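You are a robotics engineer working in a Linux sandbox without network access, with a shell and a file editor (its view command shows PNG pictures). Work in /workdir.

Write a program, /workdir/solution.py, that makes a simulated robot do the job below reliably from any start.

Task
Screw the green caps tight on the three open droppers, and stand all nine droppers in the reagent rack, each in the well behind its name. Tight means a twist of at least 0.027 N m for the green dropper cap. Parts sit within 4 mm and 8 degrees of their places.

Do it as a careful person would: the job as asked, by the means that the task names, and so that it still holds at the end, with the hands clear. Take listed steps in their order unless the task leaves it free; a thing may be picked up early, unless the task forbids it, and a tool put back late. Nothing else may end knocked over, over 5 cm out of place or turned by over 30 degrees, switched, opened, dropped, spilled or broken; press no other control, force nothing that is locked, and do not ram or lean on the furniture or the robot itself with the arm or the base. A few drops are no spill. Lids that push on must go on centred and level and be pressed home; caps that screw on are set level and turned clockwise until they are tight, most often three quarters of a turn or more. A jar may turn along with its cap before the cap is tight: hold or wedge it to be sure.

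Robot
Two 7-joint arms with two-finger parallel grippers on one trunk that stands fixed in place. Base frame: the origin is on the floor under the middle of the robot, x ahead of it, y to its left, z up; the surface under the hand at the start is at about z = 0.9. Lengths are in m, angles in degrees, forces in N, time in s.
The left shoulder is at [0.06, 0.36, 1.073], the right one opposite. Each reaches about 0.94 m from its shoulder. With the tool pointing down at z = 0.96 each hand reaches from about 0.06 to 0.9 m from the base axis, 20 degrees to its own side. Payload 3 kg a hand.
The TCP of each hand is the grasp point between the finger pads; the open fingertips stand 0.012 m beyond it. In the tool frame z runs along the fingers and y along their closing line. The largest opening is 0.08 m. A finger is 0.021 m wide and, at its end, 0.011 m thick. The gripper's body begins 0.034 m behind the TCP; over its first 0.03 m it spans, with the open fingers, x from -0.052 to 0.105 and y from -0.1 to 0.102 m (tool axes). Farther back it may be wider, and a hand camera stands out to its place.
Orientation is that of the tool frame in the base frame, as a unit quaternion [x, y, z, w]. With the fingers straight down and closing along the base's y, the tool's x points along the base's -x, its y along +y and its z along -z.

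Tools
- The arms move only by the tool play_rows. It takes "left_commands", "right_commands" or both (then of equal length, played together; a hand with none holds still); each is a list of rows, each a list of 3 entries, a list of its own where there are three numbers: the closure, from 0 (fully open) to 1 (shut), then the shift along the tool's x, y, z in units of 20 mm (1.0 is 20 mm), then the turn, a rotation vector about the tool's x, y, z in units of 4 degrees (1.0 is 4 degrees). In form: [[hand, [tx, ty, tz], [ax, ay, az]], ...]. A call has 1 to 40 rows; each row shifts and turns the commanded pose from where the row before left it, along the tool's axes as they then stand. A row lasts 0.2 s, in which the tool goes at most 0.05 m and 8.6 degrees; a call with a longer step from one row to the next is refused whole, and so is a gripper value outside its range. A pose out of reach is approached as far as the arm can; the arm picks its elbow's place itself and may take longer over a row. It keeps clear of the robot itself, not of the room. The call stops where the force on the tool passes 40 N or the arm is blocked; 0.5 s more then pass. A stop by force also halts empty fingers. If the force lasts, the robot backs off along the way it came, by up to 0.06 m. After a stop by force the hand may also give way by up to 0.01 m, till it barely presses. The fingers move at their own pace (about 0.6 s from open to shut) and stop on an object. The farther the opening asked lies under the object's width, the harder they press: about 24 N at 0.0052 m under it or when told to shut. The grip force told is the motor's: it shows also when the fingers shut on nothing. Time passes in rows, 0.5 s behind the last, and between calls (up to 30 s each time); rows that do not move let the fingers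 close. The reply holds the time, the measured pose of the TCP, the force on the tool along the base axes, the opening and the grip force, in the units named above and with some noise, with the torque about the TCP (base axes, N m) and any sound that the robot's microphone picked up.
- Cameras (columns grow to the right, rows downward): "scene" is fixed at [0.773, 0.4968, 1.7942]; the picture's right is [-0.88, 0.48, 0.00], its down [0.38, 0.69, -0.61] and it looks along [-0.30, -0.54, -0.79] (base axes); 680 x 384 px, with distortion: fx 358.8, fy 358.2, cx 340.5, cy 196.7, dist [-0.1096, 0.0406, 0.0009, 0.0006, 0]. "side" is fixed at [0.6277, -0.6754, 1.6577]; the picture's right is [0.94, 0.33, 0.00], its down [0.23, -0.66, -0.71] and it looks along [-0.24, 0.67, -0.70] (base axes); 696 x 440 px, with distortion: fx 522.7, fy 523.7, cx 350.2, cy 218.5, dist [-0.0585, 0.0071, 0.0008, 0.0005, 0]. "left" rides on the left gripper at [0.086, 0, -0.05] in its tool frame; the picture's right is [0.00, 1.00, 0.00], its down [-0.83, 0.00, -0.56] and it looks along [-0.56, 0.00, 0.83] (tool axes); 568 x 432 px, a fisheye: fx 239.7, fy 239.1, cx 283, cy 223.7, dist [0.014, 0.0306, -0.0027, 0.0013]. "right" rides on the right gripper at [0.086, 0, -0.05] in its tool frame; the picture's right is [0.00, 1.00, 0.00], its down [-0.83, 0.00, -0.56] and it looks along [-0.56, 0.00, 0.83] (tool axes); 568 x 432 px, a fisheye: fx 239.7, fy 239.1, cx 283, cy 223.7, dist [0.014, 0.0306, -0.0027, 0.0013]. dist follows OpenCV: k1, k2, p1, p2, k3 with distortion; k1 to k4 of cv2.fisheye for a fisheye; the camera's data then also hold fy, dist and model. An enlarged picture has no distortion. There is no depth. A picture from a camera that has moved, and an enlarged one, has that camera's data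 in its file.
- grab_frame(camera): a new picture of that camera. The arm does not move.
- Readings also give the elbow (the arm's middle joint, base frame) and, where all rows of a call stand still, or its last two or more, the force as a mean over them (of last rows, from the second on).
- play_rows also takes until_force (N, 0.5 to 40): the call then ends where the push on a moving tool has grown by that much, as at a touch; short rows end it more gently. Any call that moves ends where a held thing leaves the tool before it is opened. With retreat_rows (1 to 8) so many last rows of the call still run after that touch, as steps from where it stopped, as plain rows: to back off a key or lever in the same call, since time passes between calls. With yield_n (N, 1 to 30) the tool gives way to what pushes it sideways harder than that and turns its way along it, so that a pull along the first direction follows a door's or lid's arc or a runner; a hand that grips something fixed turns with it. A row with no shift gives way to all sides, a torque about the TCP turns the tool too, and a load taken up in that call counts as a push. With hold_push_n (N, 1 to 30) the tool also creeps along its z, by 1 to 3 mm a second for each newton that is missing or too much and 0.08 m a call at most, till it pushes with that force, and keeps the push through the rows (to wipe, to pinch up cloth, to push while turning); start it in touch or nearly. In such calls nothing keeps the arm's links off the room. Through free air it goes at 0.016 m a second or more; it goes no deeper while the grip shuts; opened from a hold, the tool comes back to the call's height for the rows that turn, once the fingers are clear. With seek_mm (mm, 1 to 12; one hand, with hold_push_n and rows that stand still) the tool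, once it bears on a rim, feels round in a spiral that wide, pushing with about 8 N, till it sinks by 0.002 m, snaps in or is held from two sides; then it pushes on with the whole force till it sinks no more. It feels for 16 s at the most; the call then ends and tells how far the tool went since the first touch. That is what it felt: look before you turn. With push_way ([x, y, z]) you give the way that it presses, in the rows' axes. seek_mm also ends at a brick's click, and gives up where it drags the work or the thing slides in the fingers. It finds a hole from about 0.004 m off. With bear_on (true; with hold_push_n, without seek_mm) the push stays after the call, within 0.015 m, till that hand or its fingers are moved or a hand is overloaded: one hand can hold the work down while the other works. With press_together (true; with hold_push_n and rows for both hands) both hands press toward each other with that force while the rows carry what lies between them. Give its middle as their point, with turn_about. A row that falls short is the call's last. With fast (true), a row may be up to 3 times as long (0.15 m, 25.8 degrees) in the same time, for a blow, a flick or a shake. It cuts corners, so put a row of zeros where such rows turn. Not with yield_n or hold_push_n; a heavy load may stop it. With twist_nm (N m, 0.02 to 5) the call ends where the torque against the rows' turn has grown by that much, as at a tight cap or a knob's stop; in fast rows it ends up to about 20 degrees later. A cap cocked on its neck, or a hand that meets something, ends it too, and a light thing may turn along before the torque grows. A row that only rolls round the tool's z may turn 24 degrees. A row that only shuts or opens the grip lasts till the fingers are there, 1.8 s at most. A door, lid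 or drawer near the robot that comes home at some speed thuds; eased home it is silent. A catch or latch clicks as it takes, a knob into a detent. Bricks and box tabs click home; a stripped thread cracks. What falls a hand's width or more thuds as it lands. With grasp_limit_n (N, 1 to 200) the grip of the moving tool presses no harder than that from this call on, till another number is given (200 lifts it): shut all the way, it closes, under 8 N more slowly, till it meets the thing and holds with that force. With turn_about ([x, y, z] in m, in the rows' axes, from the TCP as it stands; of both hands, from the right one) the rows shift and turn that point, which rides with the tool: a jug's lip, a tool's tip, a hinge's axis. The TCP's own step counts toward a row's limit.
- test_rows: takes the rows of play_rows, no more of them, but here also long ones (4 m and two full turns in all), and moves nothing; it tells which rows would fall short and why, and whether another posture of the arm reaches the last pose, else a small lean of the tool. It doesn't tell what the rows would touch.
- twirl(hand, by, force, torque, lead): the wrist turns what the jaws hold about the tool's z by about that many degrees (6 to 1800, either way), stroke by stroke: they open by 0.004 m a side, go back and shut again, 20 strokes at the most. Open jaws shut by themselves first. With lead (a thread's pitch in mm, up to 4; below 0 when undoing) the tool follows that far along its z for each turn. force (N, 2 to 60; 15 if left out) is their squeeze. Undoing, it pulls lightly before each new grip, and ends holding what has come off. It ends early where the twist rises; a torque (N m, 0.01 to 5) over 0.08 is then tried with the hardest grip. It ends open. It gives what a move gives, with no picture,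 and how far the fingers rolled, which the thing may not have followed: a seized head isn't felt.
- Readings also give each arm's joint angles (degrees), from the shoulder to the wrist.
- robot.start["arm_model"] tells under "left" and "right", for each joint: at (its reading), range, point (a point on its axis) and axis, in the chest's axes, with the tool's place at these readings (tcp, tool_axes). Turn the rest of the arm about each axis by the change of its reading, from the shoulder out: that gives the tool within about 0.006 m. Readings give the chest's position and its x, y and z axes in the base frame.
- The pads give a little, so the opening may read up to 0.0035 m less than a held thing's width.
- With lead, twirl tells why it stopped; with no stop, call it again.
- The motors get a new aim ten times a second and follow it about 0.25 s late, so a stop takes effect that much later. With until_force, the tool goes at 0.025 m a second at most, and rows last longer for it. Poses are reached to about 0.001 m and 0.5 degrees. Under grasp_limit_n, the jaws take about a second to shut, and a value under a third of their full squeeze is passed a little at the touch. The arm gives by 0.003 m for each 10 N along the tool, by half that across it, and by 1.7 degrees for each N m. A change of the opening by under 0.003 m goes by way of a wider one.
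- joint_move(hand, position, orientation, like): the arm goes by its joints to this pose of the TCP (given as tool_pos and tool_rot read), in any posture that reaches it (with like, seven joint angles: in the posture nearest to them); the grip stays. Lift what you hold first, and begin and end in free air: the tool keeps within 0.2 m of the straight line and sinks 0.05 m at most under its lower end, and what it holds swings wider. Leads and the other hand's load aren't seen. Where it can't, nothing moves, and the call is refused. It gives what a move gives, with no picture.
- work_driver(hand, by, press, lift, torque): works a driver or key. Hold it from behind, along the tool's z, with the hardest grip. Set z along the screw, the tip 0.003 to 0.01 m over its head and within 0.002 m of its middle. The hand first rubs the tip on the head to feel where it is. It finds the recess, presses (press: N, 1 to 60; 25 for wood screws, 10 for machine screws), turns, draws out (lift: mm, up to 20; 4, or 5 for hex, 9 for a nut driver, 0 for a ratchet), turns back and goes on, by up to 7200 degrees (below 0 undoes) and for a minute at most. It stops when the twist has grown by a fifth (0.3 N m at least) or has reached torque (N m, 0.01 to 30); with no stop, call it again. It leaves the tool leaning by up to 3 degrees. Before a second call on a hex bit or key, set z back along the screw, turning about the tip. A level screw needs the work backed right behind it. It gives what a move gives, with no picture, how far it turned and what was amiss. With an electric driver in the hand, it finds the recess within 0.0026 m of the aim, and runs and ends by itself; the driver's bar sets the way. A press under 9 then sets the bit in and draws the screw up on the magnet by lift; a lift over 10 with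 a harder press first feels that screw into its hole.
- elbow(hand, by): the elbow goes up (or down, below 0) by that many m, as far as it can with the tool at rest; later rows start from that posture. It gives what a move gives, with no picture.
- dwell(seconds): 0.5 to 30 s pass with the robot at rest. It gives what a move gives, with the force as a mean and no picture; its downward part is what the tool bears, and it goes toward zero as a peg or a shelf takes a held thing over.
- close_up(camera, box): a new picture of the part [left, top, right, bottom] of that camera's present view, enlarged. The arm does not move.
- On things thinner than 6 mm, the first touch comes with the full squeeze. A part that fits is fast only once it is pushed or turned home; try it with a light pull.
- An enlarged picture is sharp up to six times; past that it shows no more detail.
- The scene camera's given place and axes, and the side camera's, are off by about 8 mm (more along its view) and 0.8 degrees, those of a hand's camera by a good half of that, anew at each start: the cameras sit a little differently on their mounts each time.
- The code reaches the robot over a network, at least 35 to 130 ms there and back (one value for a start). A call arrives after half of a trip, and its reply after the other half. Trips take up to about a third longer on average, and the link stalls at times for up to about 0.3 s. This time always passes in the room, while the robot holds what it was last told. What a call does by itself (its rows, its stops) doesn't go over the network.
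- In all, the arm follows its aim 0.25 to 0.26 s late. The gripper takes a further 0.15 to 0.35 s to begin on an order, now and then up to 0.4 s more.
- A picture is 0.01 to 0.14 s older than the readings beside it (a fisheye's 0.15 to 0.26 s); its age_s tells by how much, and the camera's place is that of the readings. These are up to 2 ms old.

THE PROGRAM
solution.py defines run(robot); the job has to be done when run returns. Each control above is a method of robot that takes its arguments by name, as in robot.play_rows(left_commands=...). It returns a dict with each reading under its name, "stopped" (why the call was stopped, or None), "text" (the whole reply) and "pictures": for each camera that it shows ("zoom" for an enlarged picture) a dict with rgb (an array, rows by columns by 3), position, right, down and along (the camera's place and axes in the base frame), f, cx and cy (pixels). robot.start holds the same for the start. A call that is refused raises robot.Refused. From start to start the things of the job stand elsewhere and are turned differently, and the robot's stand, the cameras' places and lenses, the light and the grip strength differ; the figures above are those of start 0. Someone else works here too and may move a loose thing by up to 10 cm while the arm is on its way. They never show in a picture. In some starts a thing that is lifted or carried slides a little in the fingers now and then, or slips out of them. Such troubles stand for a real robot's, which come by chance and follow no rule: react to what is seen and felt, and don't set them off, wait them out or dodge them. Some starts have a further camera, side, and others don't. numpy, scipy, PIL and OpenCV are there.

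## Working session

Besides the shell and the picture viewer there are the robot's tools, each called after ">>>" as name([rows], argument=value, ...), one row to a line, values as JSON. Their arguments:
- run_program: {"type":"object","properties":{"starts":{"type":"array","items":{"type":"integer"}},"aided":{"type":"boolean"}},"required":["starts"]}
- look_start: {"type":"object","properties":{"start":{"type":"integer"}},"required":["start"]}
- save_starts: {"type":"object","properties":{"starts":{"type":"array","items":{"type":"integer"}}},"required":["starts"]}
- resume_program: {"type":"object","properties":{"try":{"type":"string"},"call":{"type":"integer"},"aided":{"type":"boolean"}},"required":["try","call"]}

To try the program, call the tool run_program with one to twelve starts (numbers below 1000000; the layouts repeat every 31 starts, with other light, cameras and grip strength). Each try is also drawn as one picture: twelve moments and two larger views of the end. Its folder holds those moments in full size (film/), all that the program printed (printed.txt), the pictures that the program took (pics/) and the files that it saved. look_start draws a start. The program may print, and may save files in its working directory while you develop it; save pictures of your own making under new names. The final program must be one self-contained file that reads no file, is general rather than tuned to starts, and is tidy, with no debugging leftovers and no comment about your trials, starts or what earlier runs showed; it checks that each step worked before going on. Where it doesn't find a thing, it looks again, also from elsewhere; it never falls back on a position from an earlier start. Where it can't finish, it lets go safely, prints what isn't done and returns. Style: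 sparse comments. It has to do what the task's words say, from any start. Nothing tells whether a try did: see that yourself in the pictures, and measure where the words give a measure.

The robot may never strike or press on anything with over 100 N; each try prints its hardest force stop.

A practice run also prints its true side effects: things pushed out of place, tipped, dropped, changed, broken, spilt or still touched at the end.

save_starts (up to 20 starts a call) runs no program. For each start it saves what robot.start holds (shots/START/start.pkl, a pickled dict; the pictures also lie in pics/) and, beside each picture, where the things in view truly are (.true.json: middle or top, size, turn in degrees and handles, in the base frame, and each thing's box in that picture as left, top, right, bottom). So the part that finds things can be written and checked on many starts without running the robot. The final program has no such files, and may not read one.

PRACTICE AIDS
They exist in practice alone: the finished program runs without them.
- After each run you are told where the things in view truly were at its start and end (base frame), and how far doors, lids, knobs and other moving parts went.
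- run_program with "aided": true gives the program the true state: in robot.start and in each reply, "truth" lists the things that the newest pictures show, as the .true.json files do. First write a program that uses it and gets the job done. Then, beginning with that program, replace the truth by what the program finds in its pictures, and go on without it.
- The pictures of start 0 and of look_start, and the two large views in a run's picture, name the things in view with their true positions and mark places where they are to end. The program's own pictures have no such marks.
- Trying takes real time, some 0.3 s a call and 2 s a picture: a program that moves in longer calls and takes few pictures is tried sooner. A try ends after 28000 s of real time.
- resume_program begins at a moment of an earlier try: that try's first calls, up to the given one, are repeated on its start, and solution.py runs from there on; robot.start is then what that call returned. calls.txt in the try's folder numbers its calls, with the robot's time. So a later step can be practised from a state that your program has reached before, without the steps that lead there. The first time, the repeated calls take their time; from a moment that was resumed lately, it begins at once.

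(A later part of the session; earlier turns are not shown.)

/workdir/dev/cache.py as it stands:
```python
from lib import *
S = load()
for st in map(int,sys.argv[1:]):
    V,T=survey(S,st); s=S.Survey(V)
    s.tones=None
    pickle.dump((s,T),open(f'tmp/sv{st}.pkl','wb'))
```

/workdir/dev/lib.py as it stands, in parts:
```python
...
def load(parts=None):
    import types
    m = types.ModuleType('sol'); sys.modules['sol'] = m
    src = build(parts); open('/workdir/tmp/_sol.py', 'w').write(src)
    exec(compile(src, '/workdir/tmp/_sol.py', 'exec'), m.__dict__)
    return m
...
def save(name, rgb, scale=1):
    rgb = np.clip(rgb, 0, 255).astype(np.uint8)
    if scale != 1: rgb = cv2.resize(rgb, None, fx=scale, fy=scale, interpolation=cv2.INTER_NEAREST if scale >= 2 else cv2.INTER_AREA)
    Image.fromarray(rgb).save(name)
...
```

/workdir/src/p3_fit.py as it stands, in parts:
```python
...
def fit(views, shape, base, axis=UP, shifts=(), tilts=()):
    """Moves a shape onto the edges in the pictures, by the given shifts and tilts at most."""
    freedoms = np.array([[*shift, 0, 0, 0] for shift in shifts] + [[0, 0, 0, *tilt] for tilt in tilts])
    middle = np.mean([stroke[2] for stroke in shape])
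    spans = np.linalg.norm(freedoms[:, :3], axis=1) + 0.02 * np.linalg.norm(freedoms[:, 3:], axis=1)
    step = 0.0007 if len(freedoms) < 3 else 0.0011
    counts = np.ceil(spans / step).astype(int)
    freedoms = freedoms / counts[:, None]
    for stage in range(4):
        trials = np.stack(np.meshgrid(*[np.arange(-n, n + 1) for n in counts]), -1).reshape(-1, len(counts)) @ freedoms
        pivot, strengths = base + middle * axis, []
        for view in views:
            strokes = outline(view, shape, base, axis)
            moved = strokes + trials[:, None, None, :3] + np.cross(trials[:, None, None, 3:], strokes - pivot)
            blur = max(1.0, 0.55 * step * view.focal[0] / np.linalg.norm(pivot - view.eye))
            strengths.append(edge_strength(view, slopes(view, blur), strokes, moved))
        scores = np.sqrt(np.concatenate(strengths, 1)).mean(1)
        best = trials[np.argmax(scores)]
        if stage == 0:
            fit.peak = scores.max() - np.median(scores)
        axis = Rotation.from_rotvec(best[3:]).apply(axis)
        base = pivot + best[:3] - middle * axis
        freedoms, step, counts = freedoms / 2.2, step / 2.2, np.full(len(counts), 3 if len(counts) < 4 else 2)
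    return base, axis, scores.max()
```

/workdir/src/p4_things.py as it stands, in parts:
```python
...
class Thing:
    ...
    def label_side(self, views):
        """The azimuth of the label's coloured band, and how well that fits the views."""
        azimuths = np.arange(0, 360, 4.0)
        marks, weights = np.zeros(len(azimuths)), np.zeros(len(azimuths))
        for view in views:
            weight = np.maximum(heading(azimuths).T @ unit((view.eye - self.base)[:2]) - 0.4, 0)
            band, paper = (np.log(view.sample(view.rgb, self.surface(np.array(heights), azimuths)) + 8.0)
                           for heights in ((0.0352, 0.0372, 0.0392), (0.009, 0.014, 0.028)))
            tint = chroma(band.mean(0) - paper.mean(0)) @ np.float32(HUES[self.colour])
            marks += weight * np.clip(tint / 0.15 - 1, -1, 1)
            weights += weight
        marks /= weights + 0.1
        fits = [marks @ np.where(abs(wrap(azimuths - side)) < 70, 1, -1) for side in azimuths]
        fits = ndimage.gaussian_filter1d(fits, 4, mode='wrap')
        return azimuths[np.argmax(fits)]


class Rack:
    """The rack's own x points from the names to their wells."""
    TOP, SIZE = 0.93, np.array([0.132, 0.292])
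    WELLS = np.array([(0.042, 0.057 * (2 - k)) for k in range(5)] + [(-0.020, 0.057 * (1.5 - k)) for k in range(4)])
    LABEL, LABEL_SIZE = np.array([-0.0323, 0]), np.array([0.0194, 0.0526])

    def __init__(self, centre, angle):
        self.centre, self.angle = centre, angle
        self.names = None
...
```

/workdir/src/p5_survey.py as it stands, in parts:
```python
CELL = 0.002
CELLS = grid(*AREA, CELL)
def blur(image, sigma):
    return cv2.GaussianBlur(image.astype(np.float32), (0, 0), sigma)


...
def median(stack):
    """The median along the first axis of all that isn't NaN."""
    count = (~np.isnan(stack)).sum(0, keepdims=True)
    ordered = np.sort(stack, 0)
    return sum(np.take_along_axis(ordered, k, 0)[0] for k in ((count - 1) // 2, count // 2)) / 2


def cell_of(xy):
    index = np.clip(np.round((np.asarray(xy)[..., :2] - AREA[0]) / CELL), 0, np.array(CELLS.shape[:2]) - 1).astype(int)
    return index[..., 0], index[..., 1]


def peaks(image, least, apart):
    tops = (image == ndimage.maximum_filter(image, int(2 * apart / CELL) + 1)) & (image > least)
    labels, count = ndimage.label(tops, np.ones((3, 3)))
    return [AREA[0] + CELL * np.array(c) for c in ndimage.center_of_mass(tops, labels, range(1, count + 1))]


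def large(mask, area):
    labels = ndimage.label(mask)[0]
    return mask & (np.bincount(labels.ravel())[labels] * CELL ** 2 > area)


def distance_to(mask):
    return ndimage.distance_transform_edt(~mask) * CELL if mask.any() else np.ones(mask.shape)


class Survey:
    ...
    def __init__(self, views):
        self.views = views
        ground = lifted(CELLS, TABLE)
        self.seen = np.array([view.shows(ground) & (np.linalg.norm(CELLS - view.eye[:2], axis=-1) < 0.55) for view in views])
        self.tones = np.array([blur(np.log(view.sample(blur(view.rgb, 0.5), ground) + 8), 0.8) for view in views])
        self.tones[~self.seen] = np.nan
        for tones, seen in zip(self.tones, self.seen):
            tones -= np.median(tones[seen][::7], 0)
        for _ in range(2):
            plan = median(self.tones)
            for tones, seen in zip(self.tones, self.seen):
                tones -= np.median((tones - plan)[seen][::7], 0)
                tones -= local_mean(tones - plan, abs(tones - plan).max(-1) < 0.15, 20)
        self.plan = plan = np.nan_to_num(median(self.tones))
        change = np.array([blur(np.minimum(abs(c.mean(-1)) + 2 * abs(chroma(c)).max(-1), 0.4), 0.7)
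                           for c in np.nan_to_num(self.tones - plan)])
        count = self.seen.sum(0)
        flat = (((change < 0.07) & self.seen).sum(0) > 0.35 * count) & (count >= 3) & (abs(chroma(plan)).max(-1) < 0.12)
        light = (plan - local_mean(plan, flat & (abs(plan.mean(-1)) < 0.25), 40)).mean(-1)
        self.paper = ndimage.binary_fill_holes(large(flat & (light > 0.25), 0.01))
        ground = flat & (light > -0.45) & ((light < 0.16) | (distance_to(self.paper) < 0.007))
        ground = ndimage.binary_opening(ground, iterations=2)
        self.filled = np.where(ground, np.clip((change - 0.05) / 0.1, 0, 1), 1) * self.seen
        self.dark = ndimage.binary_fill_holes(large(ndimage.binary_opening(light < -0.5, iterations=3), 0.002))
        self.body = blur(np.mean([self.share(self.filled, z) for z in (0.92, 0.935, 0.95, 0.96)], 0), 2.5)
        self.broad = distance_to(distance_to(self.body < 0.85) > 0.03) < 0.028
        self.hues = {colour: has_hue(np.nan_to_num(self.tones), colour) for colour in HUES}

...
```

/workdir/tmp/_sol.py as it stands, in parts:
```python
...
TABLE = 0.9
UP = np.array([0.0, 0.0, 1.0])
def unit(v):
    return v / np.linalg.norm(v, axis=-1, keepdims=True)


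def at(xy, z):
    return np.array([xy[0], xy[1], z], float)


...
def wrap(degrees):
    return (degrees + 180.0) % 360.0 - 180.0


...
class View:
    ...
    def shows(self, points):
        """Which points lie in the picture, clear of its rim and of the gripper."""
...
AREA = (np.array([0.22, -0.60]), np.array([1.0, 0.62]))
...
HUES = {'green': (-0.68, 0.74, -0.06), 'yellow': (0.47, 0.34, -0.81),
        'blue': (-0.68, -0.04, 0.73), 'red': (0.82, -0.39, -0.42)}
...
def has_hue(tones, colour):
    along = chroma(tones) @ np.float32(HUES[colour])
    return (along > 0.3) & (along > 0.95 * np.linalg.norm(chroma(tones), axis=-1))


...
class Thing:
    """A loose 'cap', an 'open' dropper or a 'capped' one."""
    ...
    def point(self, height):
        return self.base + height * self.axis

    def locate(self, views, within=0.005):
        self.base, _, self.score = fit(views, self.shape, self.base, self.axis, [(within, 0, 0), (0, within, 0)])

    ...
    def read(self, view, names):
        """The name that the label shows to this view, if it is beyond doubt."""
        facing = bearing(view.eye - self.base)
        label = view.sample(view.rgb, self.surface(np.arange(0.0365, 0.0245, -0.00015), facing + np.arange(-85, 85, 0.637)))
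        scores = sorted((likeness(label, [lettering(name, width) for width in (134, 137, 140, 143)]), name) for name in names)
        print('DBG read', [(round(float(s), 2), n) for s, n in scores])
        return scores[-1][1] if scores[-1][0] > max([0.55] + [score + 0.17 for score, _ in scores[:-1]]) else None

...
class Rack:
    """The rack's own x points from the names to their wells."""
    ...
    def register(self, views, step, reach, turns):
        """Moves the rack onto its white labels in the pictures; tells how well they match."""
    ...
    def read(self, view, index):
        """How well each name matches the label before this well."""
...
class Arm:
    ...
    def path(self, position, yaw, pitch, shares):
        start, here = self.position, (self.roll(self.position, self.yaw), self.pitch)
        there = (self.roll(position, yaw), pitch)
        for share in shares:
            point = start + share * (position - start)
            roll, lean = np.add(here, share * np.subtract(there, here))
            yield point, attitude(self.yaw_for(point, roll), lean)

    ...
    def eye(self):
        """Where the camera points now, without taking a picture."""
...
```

```bash
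cd /workdir; python3 - <<'E'
s=open('src/p3_fit.py').read()
s=s.replace("""        if stage == 0:
            fit.peak = scores.max() - np.median(scores)
""","")
open('src/p3_fit.py','w').write(s)
s=open('src/p5_survey.py').read()
a=s.index("        ground = flat & (light > -0.45)")
s=s[:a]+'''        self.ground = flat & (light > -0.45) & ((light < 0.16) | (distance_to(self.paper) < 0.007))
        self.ground = ndimage.binary_opening(self.ground, iterations=2)
        self.filled = np.where(self.ground, np.clip((change - 0.05) / 0.1, 0, 1), 1)
        self.hues = {colour: has_hue(np.nan_to_num(self.tones), colour) for colour in HUES}
        self.dark = distance_to(large(ndimage.binary_opening(light < -0.5, iterations=3), 0.002)) < 0.01
        self.dark = ndimage.binary_fill_holes(self.dark)
        self.broad = distance_to(distance_to(self.ground) > 0.026) < 0.028
        self.telling = self.seen & ~self.broad

    def count(self, marks, z):
        """Sums what the views have marked on the counter along their rays through the level z."""
        total = 0
        for view, mark in zip(self.views, marks):
            scale = (view.eye[2] - TABLE) / (view.eye[2] - z)
            i, j = (view.eye[:2] - AREA[0]) / CELL * (1 - scale)
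            total = total + cv2.warpAffine(mark.astype(np.float32), np.array([[scale, 0, j], [0, scale, i]]),
                                           mark.shape[1::-1], flags=cv2.INTER_LINEAR | cv2.WARP_INVERSE_MAP)
        return total

    def hue_share(self, colour, z):
        return self.count(self.hues[colour], z) / np.maximum(self.count(self.seen, z), 3)

    def solid_share(self, z):
        rays = self.count(self.telling, z)
        return (self.count(self.filled * self.telling, z) + 0.69 * np.maximum(3 - rays, 0)) / np.maximum(rays, 3)

    def explain(self, thing):
        """Rays that meet a known thing tell nothing of others."""
        for view, telling in zip(self.views, self.telling):
            ball = thing.radius * 1.25 * unit(np.indices((3, 3, 2)).reshape(3, -1).T - [1, 1, 0.5])
            points = np.vstack([thing.point(height) + ball for height in (0.004, thing.height - 0.006)])
            shadow = view.eye + (points - view.eye) * (view.eye[2] - TABLE) / (view.eye[2] - points[:, 2:])
            corners = cv2.convexHull(((shadow[:, :2] - AREA[0]) / CELL)[:, ::-1].round().astype(np.int32))
            cv2.fillConvexPoly(telling.view(np.uint8), corners, 0)

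    def nearest(self, point, count):
        views = [view for view in self.views if view.shows(point + np.outer([-0.04, 0.04], UP)).all()]
        return sorted(views, key=lambda view: np.linalg.norm(view.eye - point))[:count]

    def heights(self):
        levels = np.arange(TABLE + 0.005, 1.09, 0.005)
        sums = np.cumsum([self.solid_share(z) - 0.68 for z in levels], 0)
        heights = np.where((sums.max(0) > 0.3) | self.broad, levels[sums.argmax(0)], TABLE)
        tall = ndimage.binary_opening((heights > 1.04) & (distance_to(self.dark) > 0.015), iterations=4)
        return np.where(distance_to(tall) < 0.008, heights, np.minimum(heights, 0.996))

    def rack(self):
        blue = ndimage.binary_closing(self.hue_share('blue', Rack.TOP) > 0.4, iterations=8)
        labels, count = ndimage.label(large(blue, 0.012))
        best, best_score = None, 0.35
        for label in range(1, count + 1):
            centre, sides, angle = cv2.minAreaRect(CELLS[labels == label].astype(np.float32))
            views = self.nearest(at(centre, Rack.TOP), 3)
            for flip in (0, 180) if views else ():
                rack = Rack(np.array(centre), angle + 90 * (sides[0] > sides[1]) + flip)
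                score = rack.register(views, 0.002, 0.04, np.arange(-10, 11, 2))
                if score > best_score:
                    best, best_score = rack, score
                    rack.register(views, 0.001, 0.005, np.arange(-2, 2.1, 0.5))
        return best

    def candidates(self, kind, colour, marks, least):
        for xy in peaks(marks, least, 0.015):
            thing = Thing(kind, colour, at(xy, TABLE + 0.001 * self.paper[cell_of(xy)]))
            views = self.nearest(thing.point(0.04), 6)
            if len(views) > 2:
                thing.locate(views)
                thing.score *= marks[cell_of(xy)]
                yield thing

    def coloured_things(self):
        kinds = [('capped', colour, 0.972) for colour in HUES] + [('cap', 'green', 0.913)]
        return [thing for kind, colour, z in kinds
                for thing in self.candidates(kind, colour, blur(self.hue_share(colour, z), 2) * ~self.broad, 0.6)]

    def open_droppers(self, known):
        body = blur(np.mean([self.solid_share(z) for z in (0.92, 0.935, 0.95, 0.96)], 0), 2.5) * ~self.broad
        for thing in known:
            body[np.linalg.norm(CELLS - thing.base[:2], axis=-1) < 0.02] = 0
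        above = blur(self.solid_share(0.99), 4)
        found = list(self.candidates('open', 'green', body, 0.75))
        for thing in found:
            thing.dbg = (thing.score, body[cell_of(thing.base)], above[cell_of(thing.base)])
            thing.score -= 0.4 * max(above[cell_of(thing.base)] - 0.35, 0)
        return found
'''
open('src/p5_survey.py','w').write(s)
E
python3 dev/cache.py 0 1 3 5 9 & python3 dev/cache.py 12 15 18 22 27; wait
cat > dev/t26.py <<'E'
from lib import *
S = load()
for st in map(int,sys.argv[1:]):
    s,T=pickle.load(open(f'tmp/sv{st}.pkl','rb'))
    def true(xy):
        t=min([t for t in T if not t['name'].endswith('dropper cap') or t['centre'][2]<0.93],key=lambda t:np.linalg.norm(np.array(t['centre'][:2])-xy)); d=np.linalg.norm(np.array(t['centre'][:2])-xy)
        return (t['name'],d) if d<0.04 else ('-',0)
    C=s.coloured_things()
    good=[t for t in C if 'dropper' in true(t.base[:2])[0] and true(t.base[:2])[1]<0.003]
    print(st,'coloured',len(good),'min',round(min(t.score for t in good),2),'false',[(str(t),round(float(t.score),2)) for t in C if t not in good and t.score>0.25])
    for t in good: s.explain(t)
    O=sorted(s.open_droppers(good),key=lambda t:-t.score)
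    for t in O[:5]: print('   ',true(t.base[:2])[0][:14].ljust(14),t.base[:2].round(2),round(float(t.score),2),np.round(t.dbg,3))
    for t in O[:3]: s.explain(t)
    H=s.heights()
    im=np.ascontiguousarray(cv2.applyColorMap((np.clip((H-0.9)/0.2,0,1)*255).astype(np.uint8),cv2.COLORMAP_TURBO)[:,:,::-1])
    im=(im*0.7+0.3*np.clip(np.exp(s.plan)*130,0,255)).astype(np.uint8)
    for t in T:
        if 'size' in t and not (t['name'].endswith('dropper cap') and t['centre'][2]>0.93):
            i,j=(np.array(t['centre'][:2])-S.AREA[0])/0.002
            p=cv2.boxPoints(((j,i),(t['size'][0]/.002,t['size'][1]/.002),90-t['yaw'])); cv2.polylines(im,[p.round().astype(np.int32)],True,(255,255,255))
    save(f'tmp/h{st}.png',im[::-1,::-1])
E
python3 dev/t26.py 0 1 3 5 9 > tmp/o1 & python3 dev/t26.py 12 15 18 22 27; wait; cat tmp/o1
python3 -c "
import sys; sys.path.insert(0,'dev')
from lib import *
I=[np.array(Image.open(f'tmp/h{s}.png')) for s in (0,3,5,9,12,15,18,22,27)]
save('tmp/a.png',np.vstack([np.hstack(I[i:i+3]) for i in (0,3,6)]))"
```

```text
12 coloured 7 min 0.55 false [('yellow capped dropper at (0.632, 0.014)', 0.37)]
    alkalinity dye [0.65 0.28] 0.57 [0.575 0.979 0.243]
    acid titrant d [0.69 0.11] 0.49 [0.489 0.939 0.326]
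    thiosulfate dr [0.64 0.36] 0.4 [0.404 0.923 0.127]
    read button    [ 0.66 -0.42] 0.33 [0.39  0.997 0.509]
    -              [0.9  0.06] 0.3 [0.298 0.937 0.227]
15 coloured 9 min 0.48 false []
    alkalinity dye [0.65 0.13] 0.5 [0.496 0.983 0.323]
    thiosulfate dr [0.54 0.29] 0.45 [0.452 0.964 0.229]
    acid titrant d [0.66 0.07] 0.35 [0.354 0.9   0.342]
    -              [ 0.91 -0.21] 0.29 [0.287 0.849 0.134]
    -              [ 0.65 -0.37] 0.28 [0.279 0.    0.34 ]
18 coloured 9 min 0.54 false []
    alkalinity dye [0.65 0.08] 0.52 [0.551 0.984 0.416]
    thiosulfate dr [0.63 0.17] 0.37 [0.367 0.893 0.239]
    photometer via [ 0.53 -0.44] 0.31 [0.31  0.911 0.343]
    acid titrant d [ 0.64 -0.  ] 0.31 [0.378 0.928 0.527]
    -              [ 0.65 -0.42] 0.28 [0.276 0.    0.338]
22 coloured 9 min 0.52 false []
    alkalinity dye [0.7  0.13] 0.57 [0.574 0.979 0.227]
    acid titrant d [0.69 0.05] 0.35 [0.348 0.921 0.222]
    thiosulfate dr [0.69 0.21] 0.33 [0.333 0.883 0.143]
    -              [ 0.95 -0.22] 0.31 [0.31  0.86  0.354]
    -              [ 0.7  -0.37] 0.3 [0.323 0.    0.418]
27 coloured 9 min 0.5 false [('red capped dropper at (0.728, -0.497)', 0.33)]
    alkalinity dye [0.72 0.13] 0.59 [0.585 0.986 0.25 ]
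    thiosulfate dr [0.61 0.31] 0.43 [0.43  0.902 0.261]
    acid titrant d [0.69 0.05] 0.43 [0.428 0.947 0.254]
    -              [ 0.7  -0.37] 0.31 [0.345 0.    0.43 ]
    -              [ 0.71 -0.49] 0.25 [0.34  0.    0.582]
0 coloured 9 min 0.48 false []
    alkalinity dye [0.65 0.18] 0.63 [0.625 0.989 0.284]
    acid titrant d [0.78 0.03] 0.46 [0.459 0.921 0.2  ]
    thiosulfate dr [0.66 0.28] 0.43 [0.435 0.932 0.169]
    -              [ 0.66 -0.52] 0.37 [0.367 0.    0.25 ]
    dpd dye droppe [ 0.61 -0.11] 0.28 [0.283 0.    0.328]
1 coloured 9 min 0.5 false []
    alkalinity dye [0.73 0.09] 0.47 [0.474 0.983 0.354]
    acid titrant d [0.61 0.01] 0.44 [0.446 0.959 0.362]
    thiosulfate dr [0.74 0.18] 0.44 [0.436 0.865 0.18 ]
    -              [ 0.66 -0.52] 0.4 [0.403 0.951 0.365]
    -              [ 0.9  -0.04] 0.32 [0.326 0.92  0.367]
3 coloured 9 min 0.52 false []
    alkalinity dye [0.67 0.18] 0.61 [0.609 0.979 0.319]
    thiosulfate dr [0.64 0.26] 0.38 [0.384 0.913 0.171]
    acid titrant d [0.64 0.1 ] 0.36 [0.359 0.897 0.245]
    -              [ 0.66 -0.52] 0.35 [0.355 0.    0.353]
    -              [ 0.91 -0.17] 0.3 [0.297 0.83  0.255]
5 coloured 9 min 0.47 false []
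    alkalinity dye [0.67 0.18] 0.59 [0.587 0.985 0.219]
    thiosulfate dr [0.53 0.35] 0.44 [0.445 0.929 0.365]
    acid titrant d [0.64 0.1 ] 0.39 [0.387 0.921 0.253]
    photometer via [ 0.54 -0.27] 0.24 [0.278 0.848 0.456]
    photometer via [ 0.53 -0.34] 0.23 [0.24  0.793 0.367]
9 coloured 9 min 0.53 false []
    acid titrant d [ 0.68 -0.08] 0.42 [0.419 0.912 0.284]
    thiosulfate dr [0.71 0.15] 0.4 [0.402 0.913 0.156]
    alkalinity dye [0.78 0.08] 0.39 [0.391 0.984 0.21 ]
    phenol red dro [ 0.63 -0.17] 0.32 [0.318 0.    0.304]
    photometer via [ 0.58 -0.44] 0.29 [0.304 0.891 0.382]
```

View /workdir/tmp/a.png

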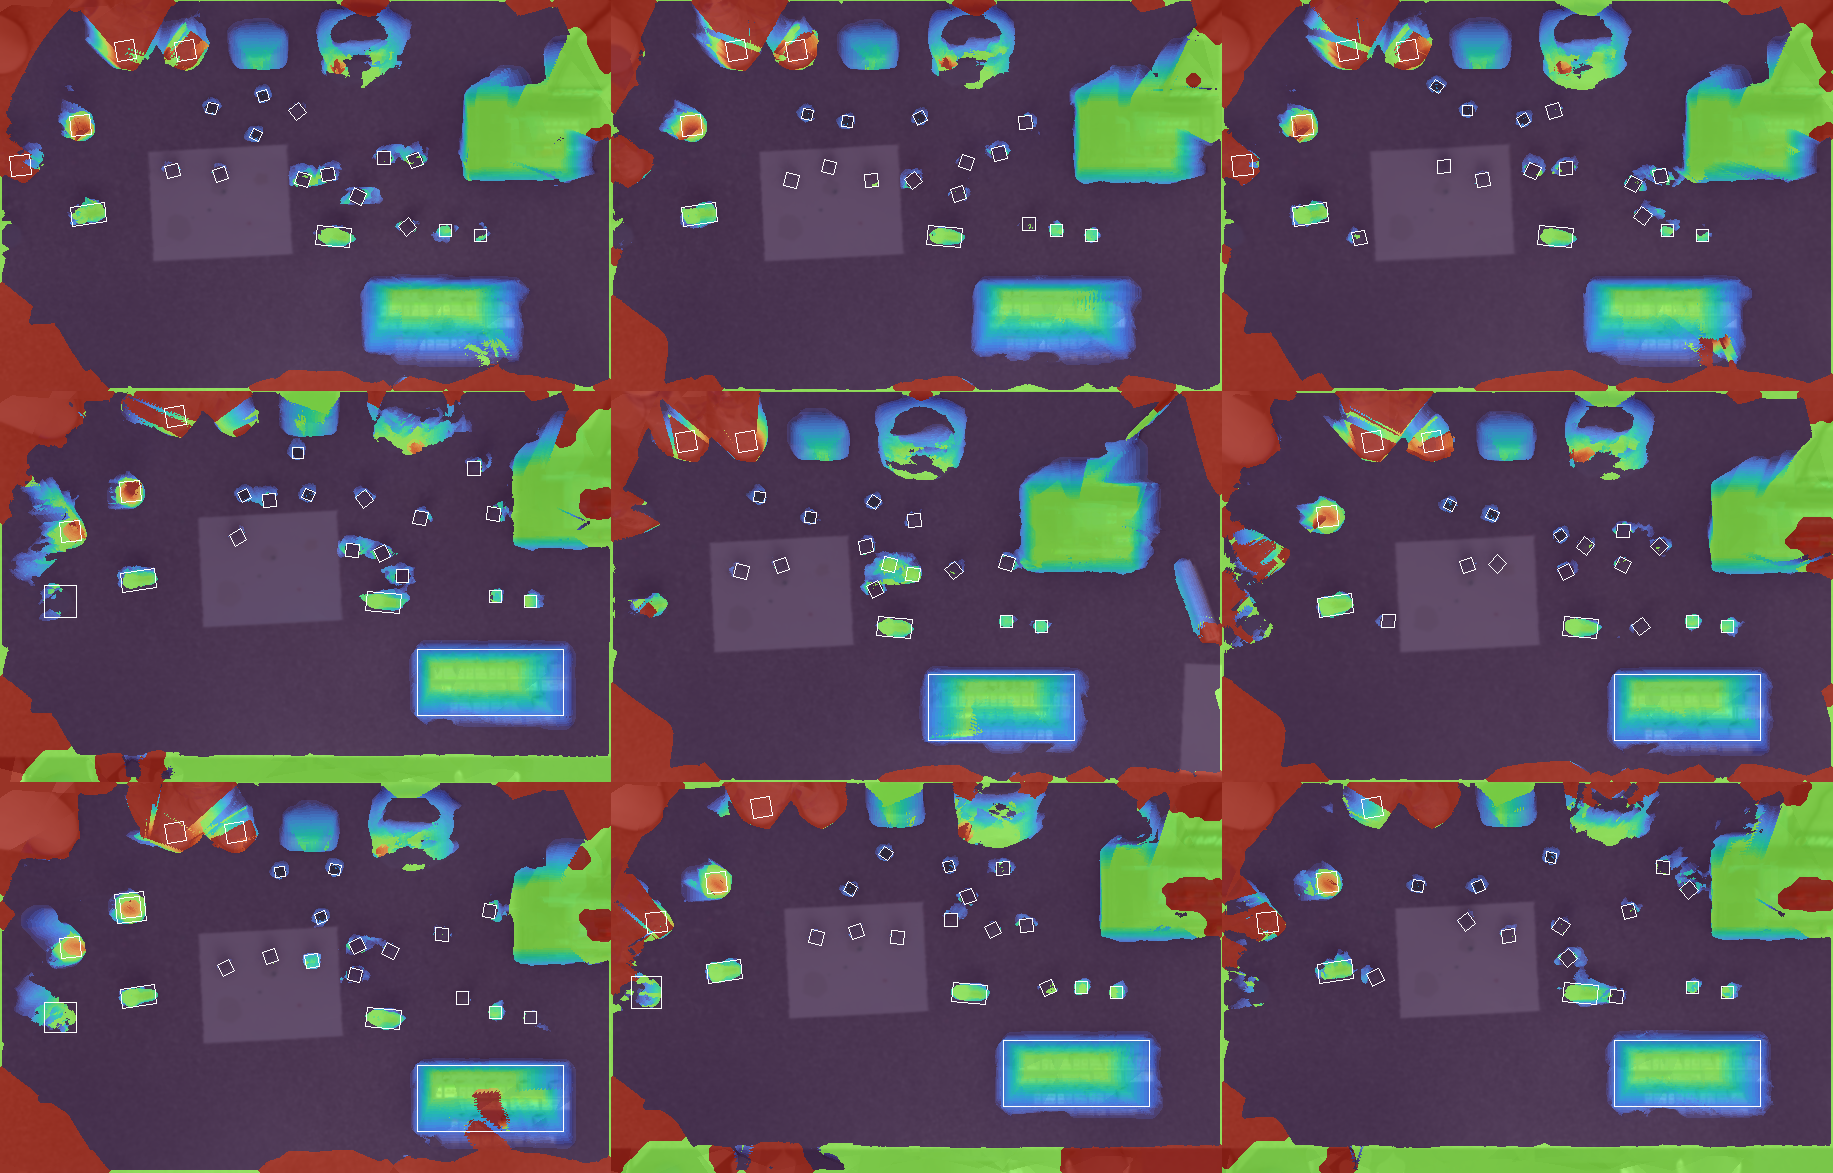

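```bash
cd /workdir; python3 - <<'E'
s=open('src/p5_survey.py').read()
s=s.replace("self.broad = distance_to(distance_to(self.ground) > 0.026) < 0.028","self.broad = large(distance_to(distance_to(self.ground) > 0.026) < 0.028, 0.012)")
s=s.replace("""            thing.dbg = (thing.score, body[cell_of(thing.base)], above[cell_of(thing.base)])
""","""            side, band = thing.label_side(self.nearest(thing.point(0.04), 12))
            thing.dbg = (thing.score, body[cell_of(thing.base)], above[cell_of(thing.base)], band, side)
""")
open('src/p5_survey.py','w').write(s)
s=open('src/p4_things.py').read()
a=s.index("            marks += weight * np.clip"); b=s.index("class Rack")
s=s[:a]+'''            marks += weight * np.clip(tint, 0, 0.25)
            weights += weight
        marks /= weights + 0.2
        within = abs(wrap(azimuths - azimuths[:, None])) < 70
        fits = ndimage.gaussian_filter1d(within @ marks / within.sum(1) - ~within @ marks / (~within).sum(1), 3, mode='wrap')
        return azimuths[np.argmax(fits)], fits.max()


'''+s[b:]
open('src/p4_things.py','w').write(s)
s=open('dev/t26.py').read()
s=s.replace("    C=s.coloured_things()","    s.broad=S.large(s.broad,0.012); s.telling=s.seen&~s.broad\n    C=s.coloured_things()")
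s=s.replace("for t in O[:5]: print('   ',","""print('  side',[(round(S.wrap((x:=t.label_side(s.nearest(t.point(0.04),12)))[0]-[q for q in T if q['name']==true(t.base[:2])[0]][0]['yaw']-270)),round(float(x[1]),2)) for t in good if t.kind=='capped'])
    for t in sorted(O,key=lambda t:-t.score-2*t.dbg[3])[:5]: print('   ',""")
s=s.replace("np.round(t.dbg,3)","np.round(t.dbg,3).tolist()")
open('dev/t26.py','w').write(s)
E
python3 dev/t26.py 0 1 3 5 9 > tmp/o1 & python3 dev/t26.py 12 15 18 22 27; wait; cat tmp/o1
```

```text
12 coloured 9 min 0.55 false []
  side [(-3, 0.11), (-5, 0.15), (0, 0.12), (-12, 0.08), (7, 0.12), (-35, 0.11)]
    alkalinity dye [0.65 0.28] 0.57 [0.575, 0.979, 0.243, 0.063, 220.0]
    acid titrant d [0.69 0.11] 0.49 [0.489, 0.939, 0.339, 0.086, 192.0]
    read button    [ 0.66 -0.42] 0.33 [0.39, 0.997, 0.509, 0.103, 48.0]
    thiosulfate dr [0.64 0.36] 0.4 [0.404, 0.923, 0.127, 0.054, 220.0]
    -              [0.88 0.2 ] 0.23 [0.293, 1.0, 0.498, 0.138, 180.0]
15 coloured 9 min 0.48 false []
  side [(-2, 0.14), (0, 0.13), (1, 0.08), (-18, 0.08), (7, 0.08), (-2, 0.14)]
    alkalinity dye [0.65 0.13] 0.5 [0.496, 0.983, 0.323, 0.069, 200.0]
    thiosulfate dr [0.54 0.29] 0.45 [0.452, 0.964, 0.229, 0.085, 180.0]
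    -              [0.88 0.05] 0.2 [0.246, 0.999, 0.459, 0.14, 184.0]
    acid titrant d [0.66 0.07] 0.35 [0.354, 0.9, 0.342, 0.047, 44.0]
    -              [ 0.65 -0.54] 0.21 [0.333, 0.897, 0.668, 0.058, 40.0]
18 coloured 9 min 0.54 false []
  side [(-8, 0.17), (-4, 0.14), (1, 0.14), (-3, 0.11), (-11, 0.14), (0, 0.11)]
    alkalinity dye [0.65 0.08] 0.52 [0.551, 0.984, 0.416, 0.088, 200.0]
    thiosulfate dr [0.63 0.17] 0.37 [0.367, 0.893, 0.239, 0.075, 124.0]
    acid titrant d [ 0.64 -0.  ] 0.31 [0.378, 0.928, 0.527, 0.067, 192.0]
    -              [ 0.87 -0.  ] 0.17 [0.252, 0.999, 0.561, 0.123, 180.0]
    -              [ 0.82 -0.45] 0.27 [0.268, 0.0, 0.258, 0.042, 148.0]
22 coloured 9 min 0.52 false [('green cap at (0.974, 0.034)', 0.28)]
  side [(-7, 0.15), (-2, 0.16), (0, 0.12), (0, 0.12), (0, 0.13), (2, 0.16)]
    alkalinity dye [0.7  0.13] 0.57 [0.574, 0.979, 0.227, 0.102, 196.0]
    acid titrant d [0.69 0.05] 0.35 [0.348, 0.921, 0.222, 0.078, 176.0]
    thiosulfate dr [0.69 0.21] 0.33 [0.333, 0.883, 0.143, 0.077, 164.0]
    -              [ 0.95 -0.22] 0.31 [0.31, 0.86, 0.354, 0.037, 236.0]
    -              [ 0.7  -0.37] 0.3 [0.323, 0.0, 0.418, 0.003, 120.0]
27 coloured 9 min 0.5 false [('red capped dropper at (0.728, -0.497)', 0.33), ('green cap at (0.976, 0.031)', 0.31)]
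  side [(2, 0.16), (-2, 0.13), (-5, 0.14), (-6, 0.16), (-18, 0.07), (2, 0.13)]
    alkalinity dye [0.72 0.13] 0.59 [0.585, 0.986, 0.25, 0.072, 44.0]
    acid titrant d [0.69 0.05] 0.43 [0.428, 0.947, 0.254, 0.093, 180.0]
    thiosulfate dr [0.61 0.31] 0.43 [0.43, 0.902, 0.261, 0.061, 116.0]
    -              [0.92 0.04] 0.13 [0.257, 1.0, 0.674, 0.147, 180.0]
    -              [ 0.7  -0.37] 0.31 [0.345, 0.0, 0.43, 0.007, 72.0]
0 coloured 9 min 0.48 false [('green cap at (0.924, 0.082)', 0.28)]
  side [(1, 0.15), (0, 0.18), (-8, 0.06), (-1, 0.07), (-4, 0.1), (-3, 0.12)]
    alkalinity dye [0.65 0.18] 0.63 [0.625, 0.989, 0.284, 0.098, 196.0]
    acid titrant d [0.78 0.03] 0.46 [0.459, 0.921, 0.201, 0.108, 216.0]
    thiosulfate dr [0.66 0.28] 0.43 [0.435, 0.932, 0.169, 0.094, 192.0]
    -              [ 0.66 -0.52] 0.37 [0.367, 0.0, 0.25, 0.087, 44.0]
    -              [ 0.91 -0.17] 0.28 [0.277, 0.817, 0.205, 0.076, 252.0]
1 coloured 9 min 0.5 false []
  side [(-2, 0.17), (-6, 0.15), (-2, 0.09), (-4, 0.1), (-5, 0.07), (3, 0.15)]
    alkalinity dye [0.73 0.09] 0.47 [0.474, 0.983, 0.354, 0.089, 176.0]
    thiosulfate dr [0.74 0.18] 0.44 [0.436, 0.865, 0.18, 0.091, 204.0]
    acid titrant d [0.61 0.01] 0.44 [0.446, 0.959, 0.362, 0.076, 152.0]
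    -              [ 0.66 -0.52] 0.4 [0.403, 0.951, 0.365, 0.075, 44.0]
    -              [ 0.91 -0.17] 0.27 [0.272, 0.804, 0.189, 0.079, 252.0]
3 coloured 9 min 0.52 false [('green cap at (0.922, 0.082)', 0.26)]
  side [(-8, 0.17), (0, 0.18), (-4, 0.11), (-6, 0.11), (-4, 0.12), (5, 0.11)]
    alkalinity dye [0.67 0.18] 0.61 [0.609, 0.979, 0.319, 0.097, 168.0]
    -              [ 0.66 -0.52] 0.35 [0.355, 0.0, 0.353, 0.103, 44.0]
    acid titrant d [0.64 0.1 ] 0.36 [0.359, 0.897, 0.245, 0.083, 180.0]
    thiosulfate dr [0.64 0.26] 0.38 [0.384, 0.913, 0.171, 0.052, 168.0]
    -              [ 0.91 -0.17] 0.3 [0.298, 0.832, 0.259, 0.074, 252.0]
5 coloured 9 min 0.47 false []
  side [(-1, 0.18), (-1, 0.15), (-2, 0.12), (-5, 0.11), (-5, 0.12), (-8, 0.1)]
    alkalinity dye [0.67 0.18] 0.59 [0.587, 0.985, 0.219, 0.084, 268.0]
    thiosulfate dr [0.53 0.35] 0.44 [0.445, 0.929, 0.365, 0.08, 196.0]
    acid titrant d [0.64 0.1 ] 0.39 [0.387, 0.921, 0.253, 0.059, 188.0]
    -              [0.88 0.09] 0.18 [0.252, 0.998, 0.519, 0.118, 184.0]
    photometer via [ 0.53 -0.34] 0.23 [0.24, 0.793, 0.367, 0.007, 188.0]
9 coloured 9 min 0.53 false [('green cap at (0.974, -0.017)', 0.29)]
  side [(-2, 0.16), (-15, 0.15), (-6, 0.11), (-6, 0.13), (10, 0.13), (0, 0.08)]
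    acid titrant d [ 0.68 -0.08] 0.42 [0.419, 0.912, 0.284, 0.079, 168.0]
    thiosulfate dr [0.71 0.15] 0.4 [0.402, 0.913, 0.156, 0.081, 284.0]
    alkalinity dye [0.78 0.08] 0.39 [0.391, 0.984, 0.21, 0.033, 8.0]
    phenol red dro [ 0.63 -0.17] 0.32 [0.318, 0.0, 0.304, 0.04, 152.0]
    photometer via [ 0.58 -0.44] 0.29 [0.304, 0.891, 0.382, 0.0, 152.0]
```

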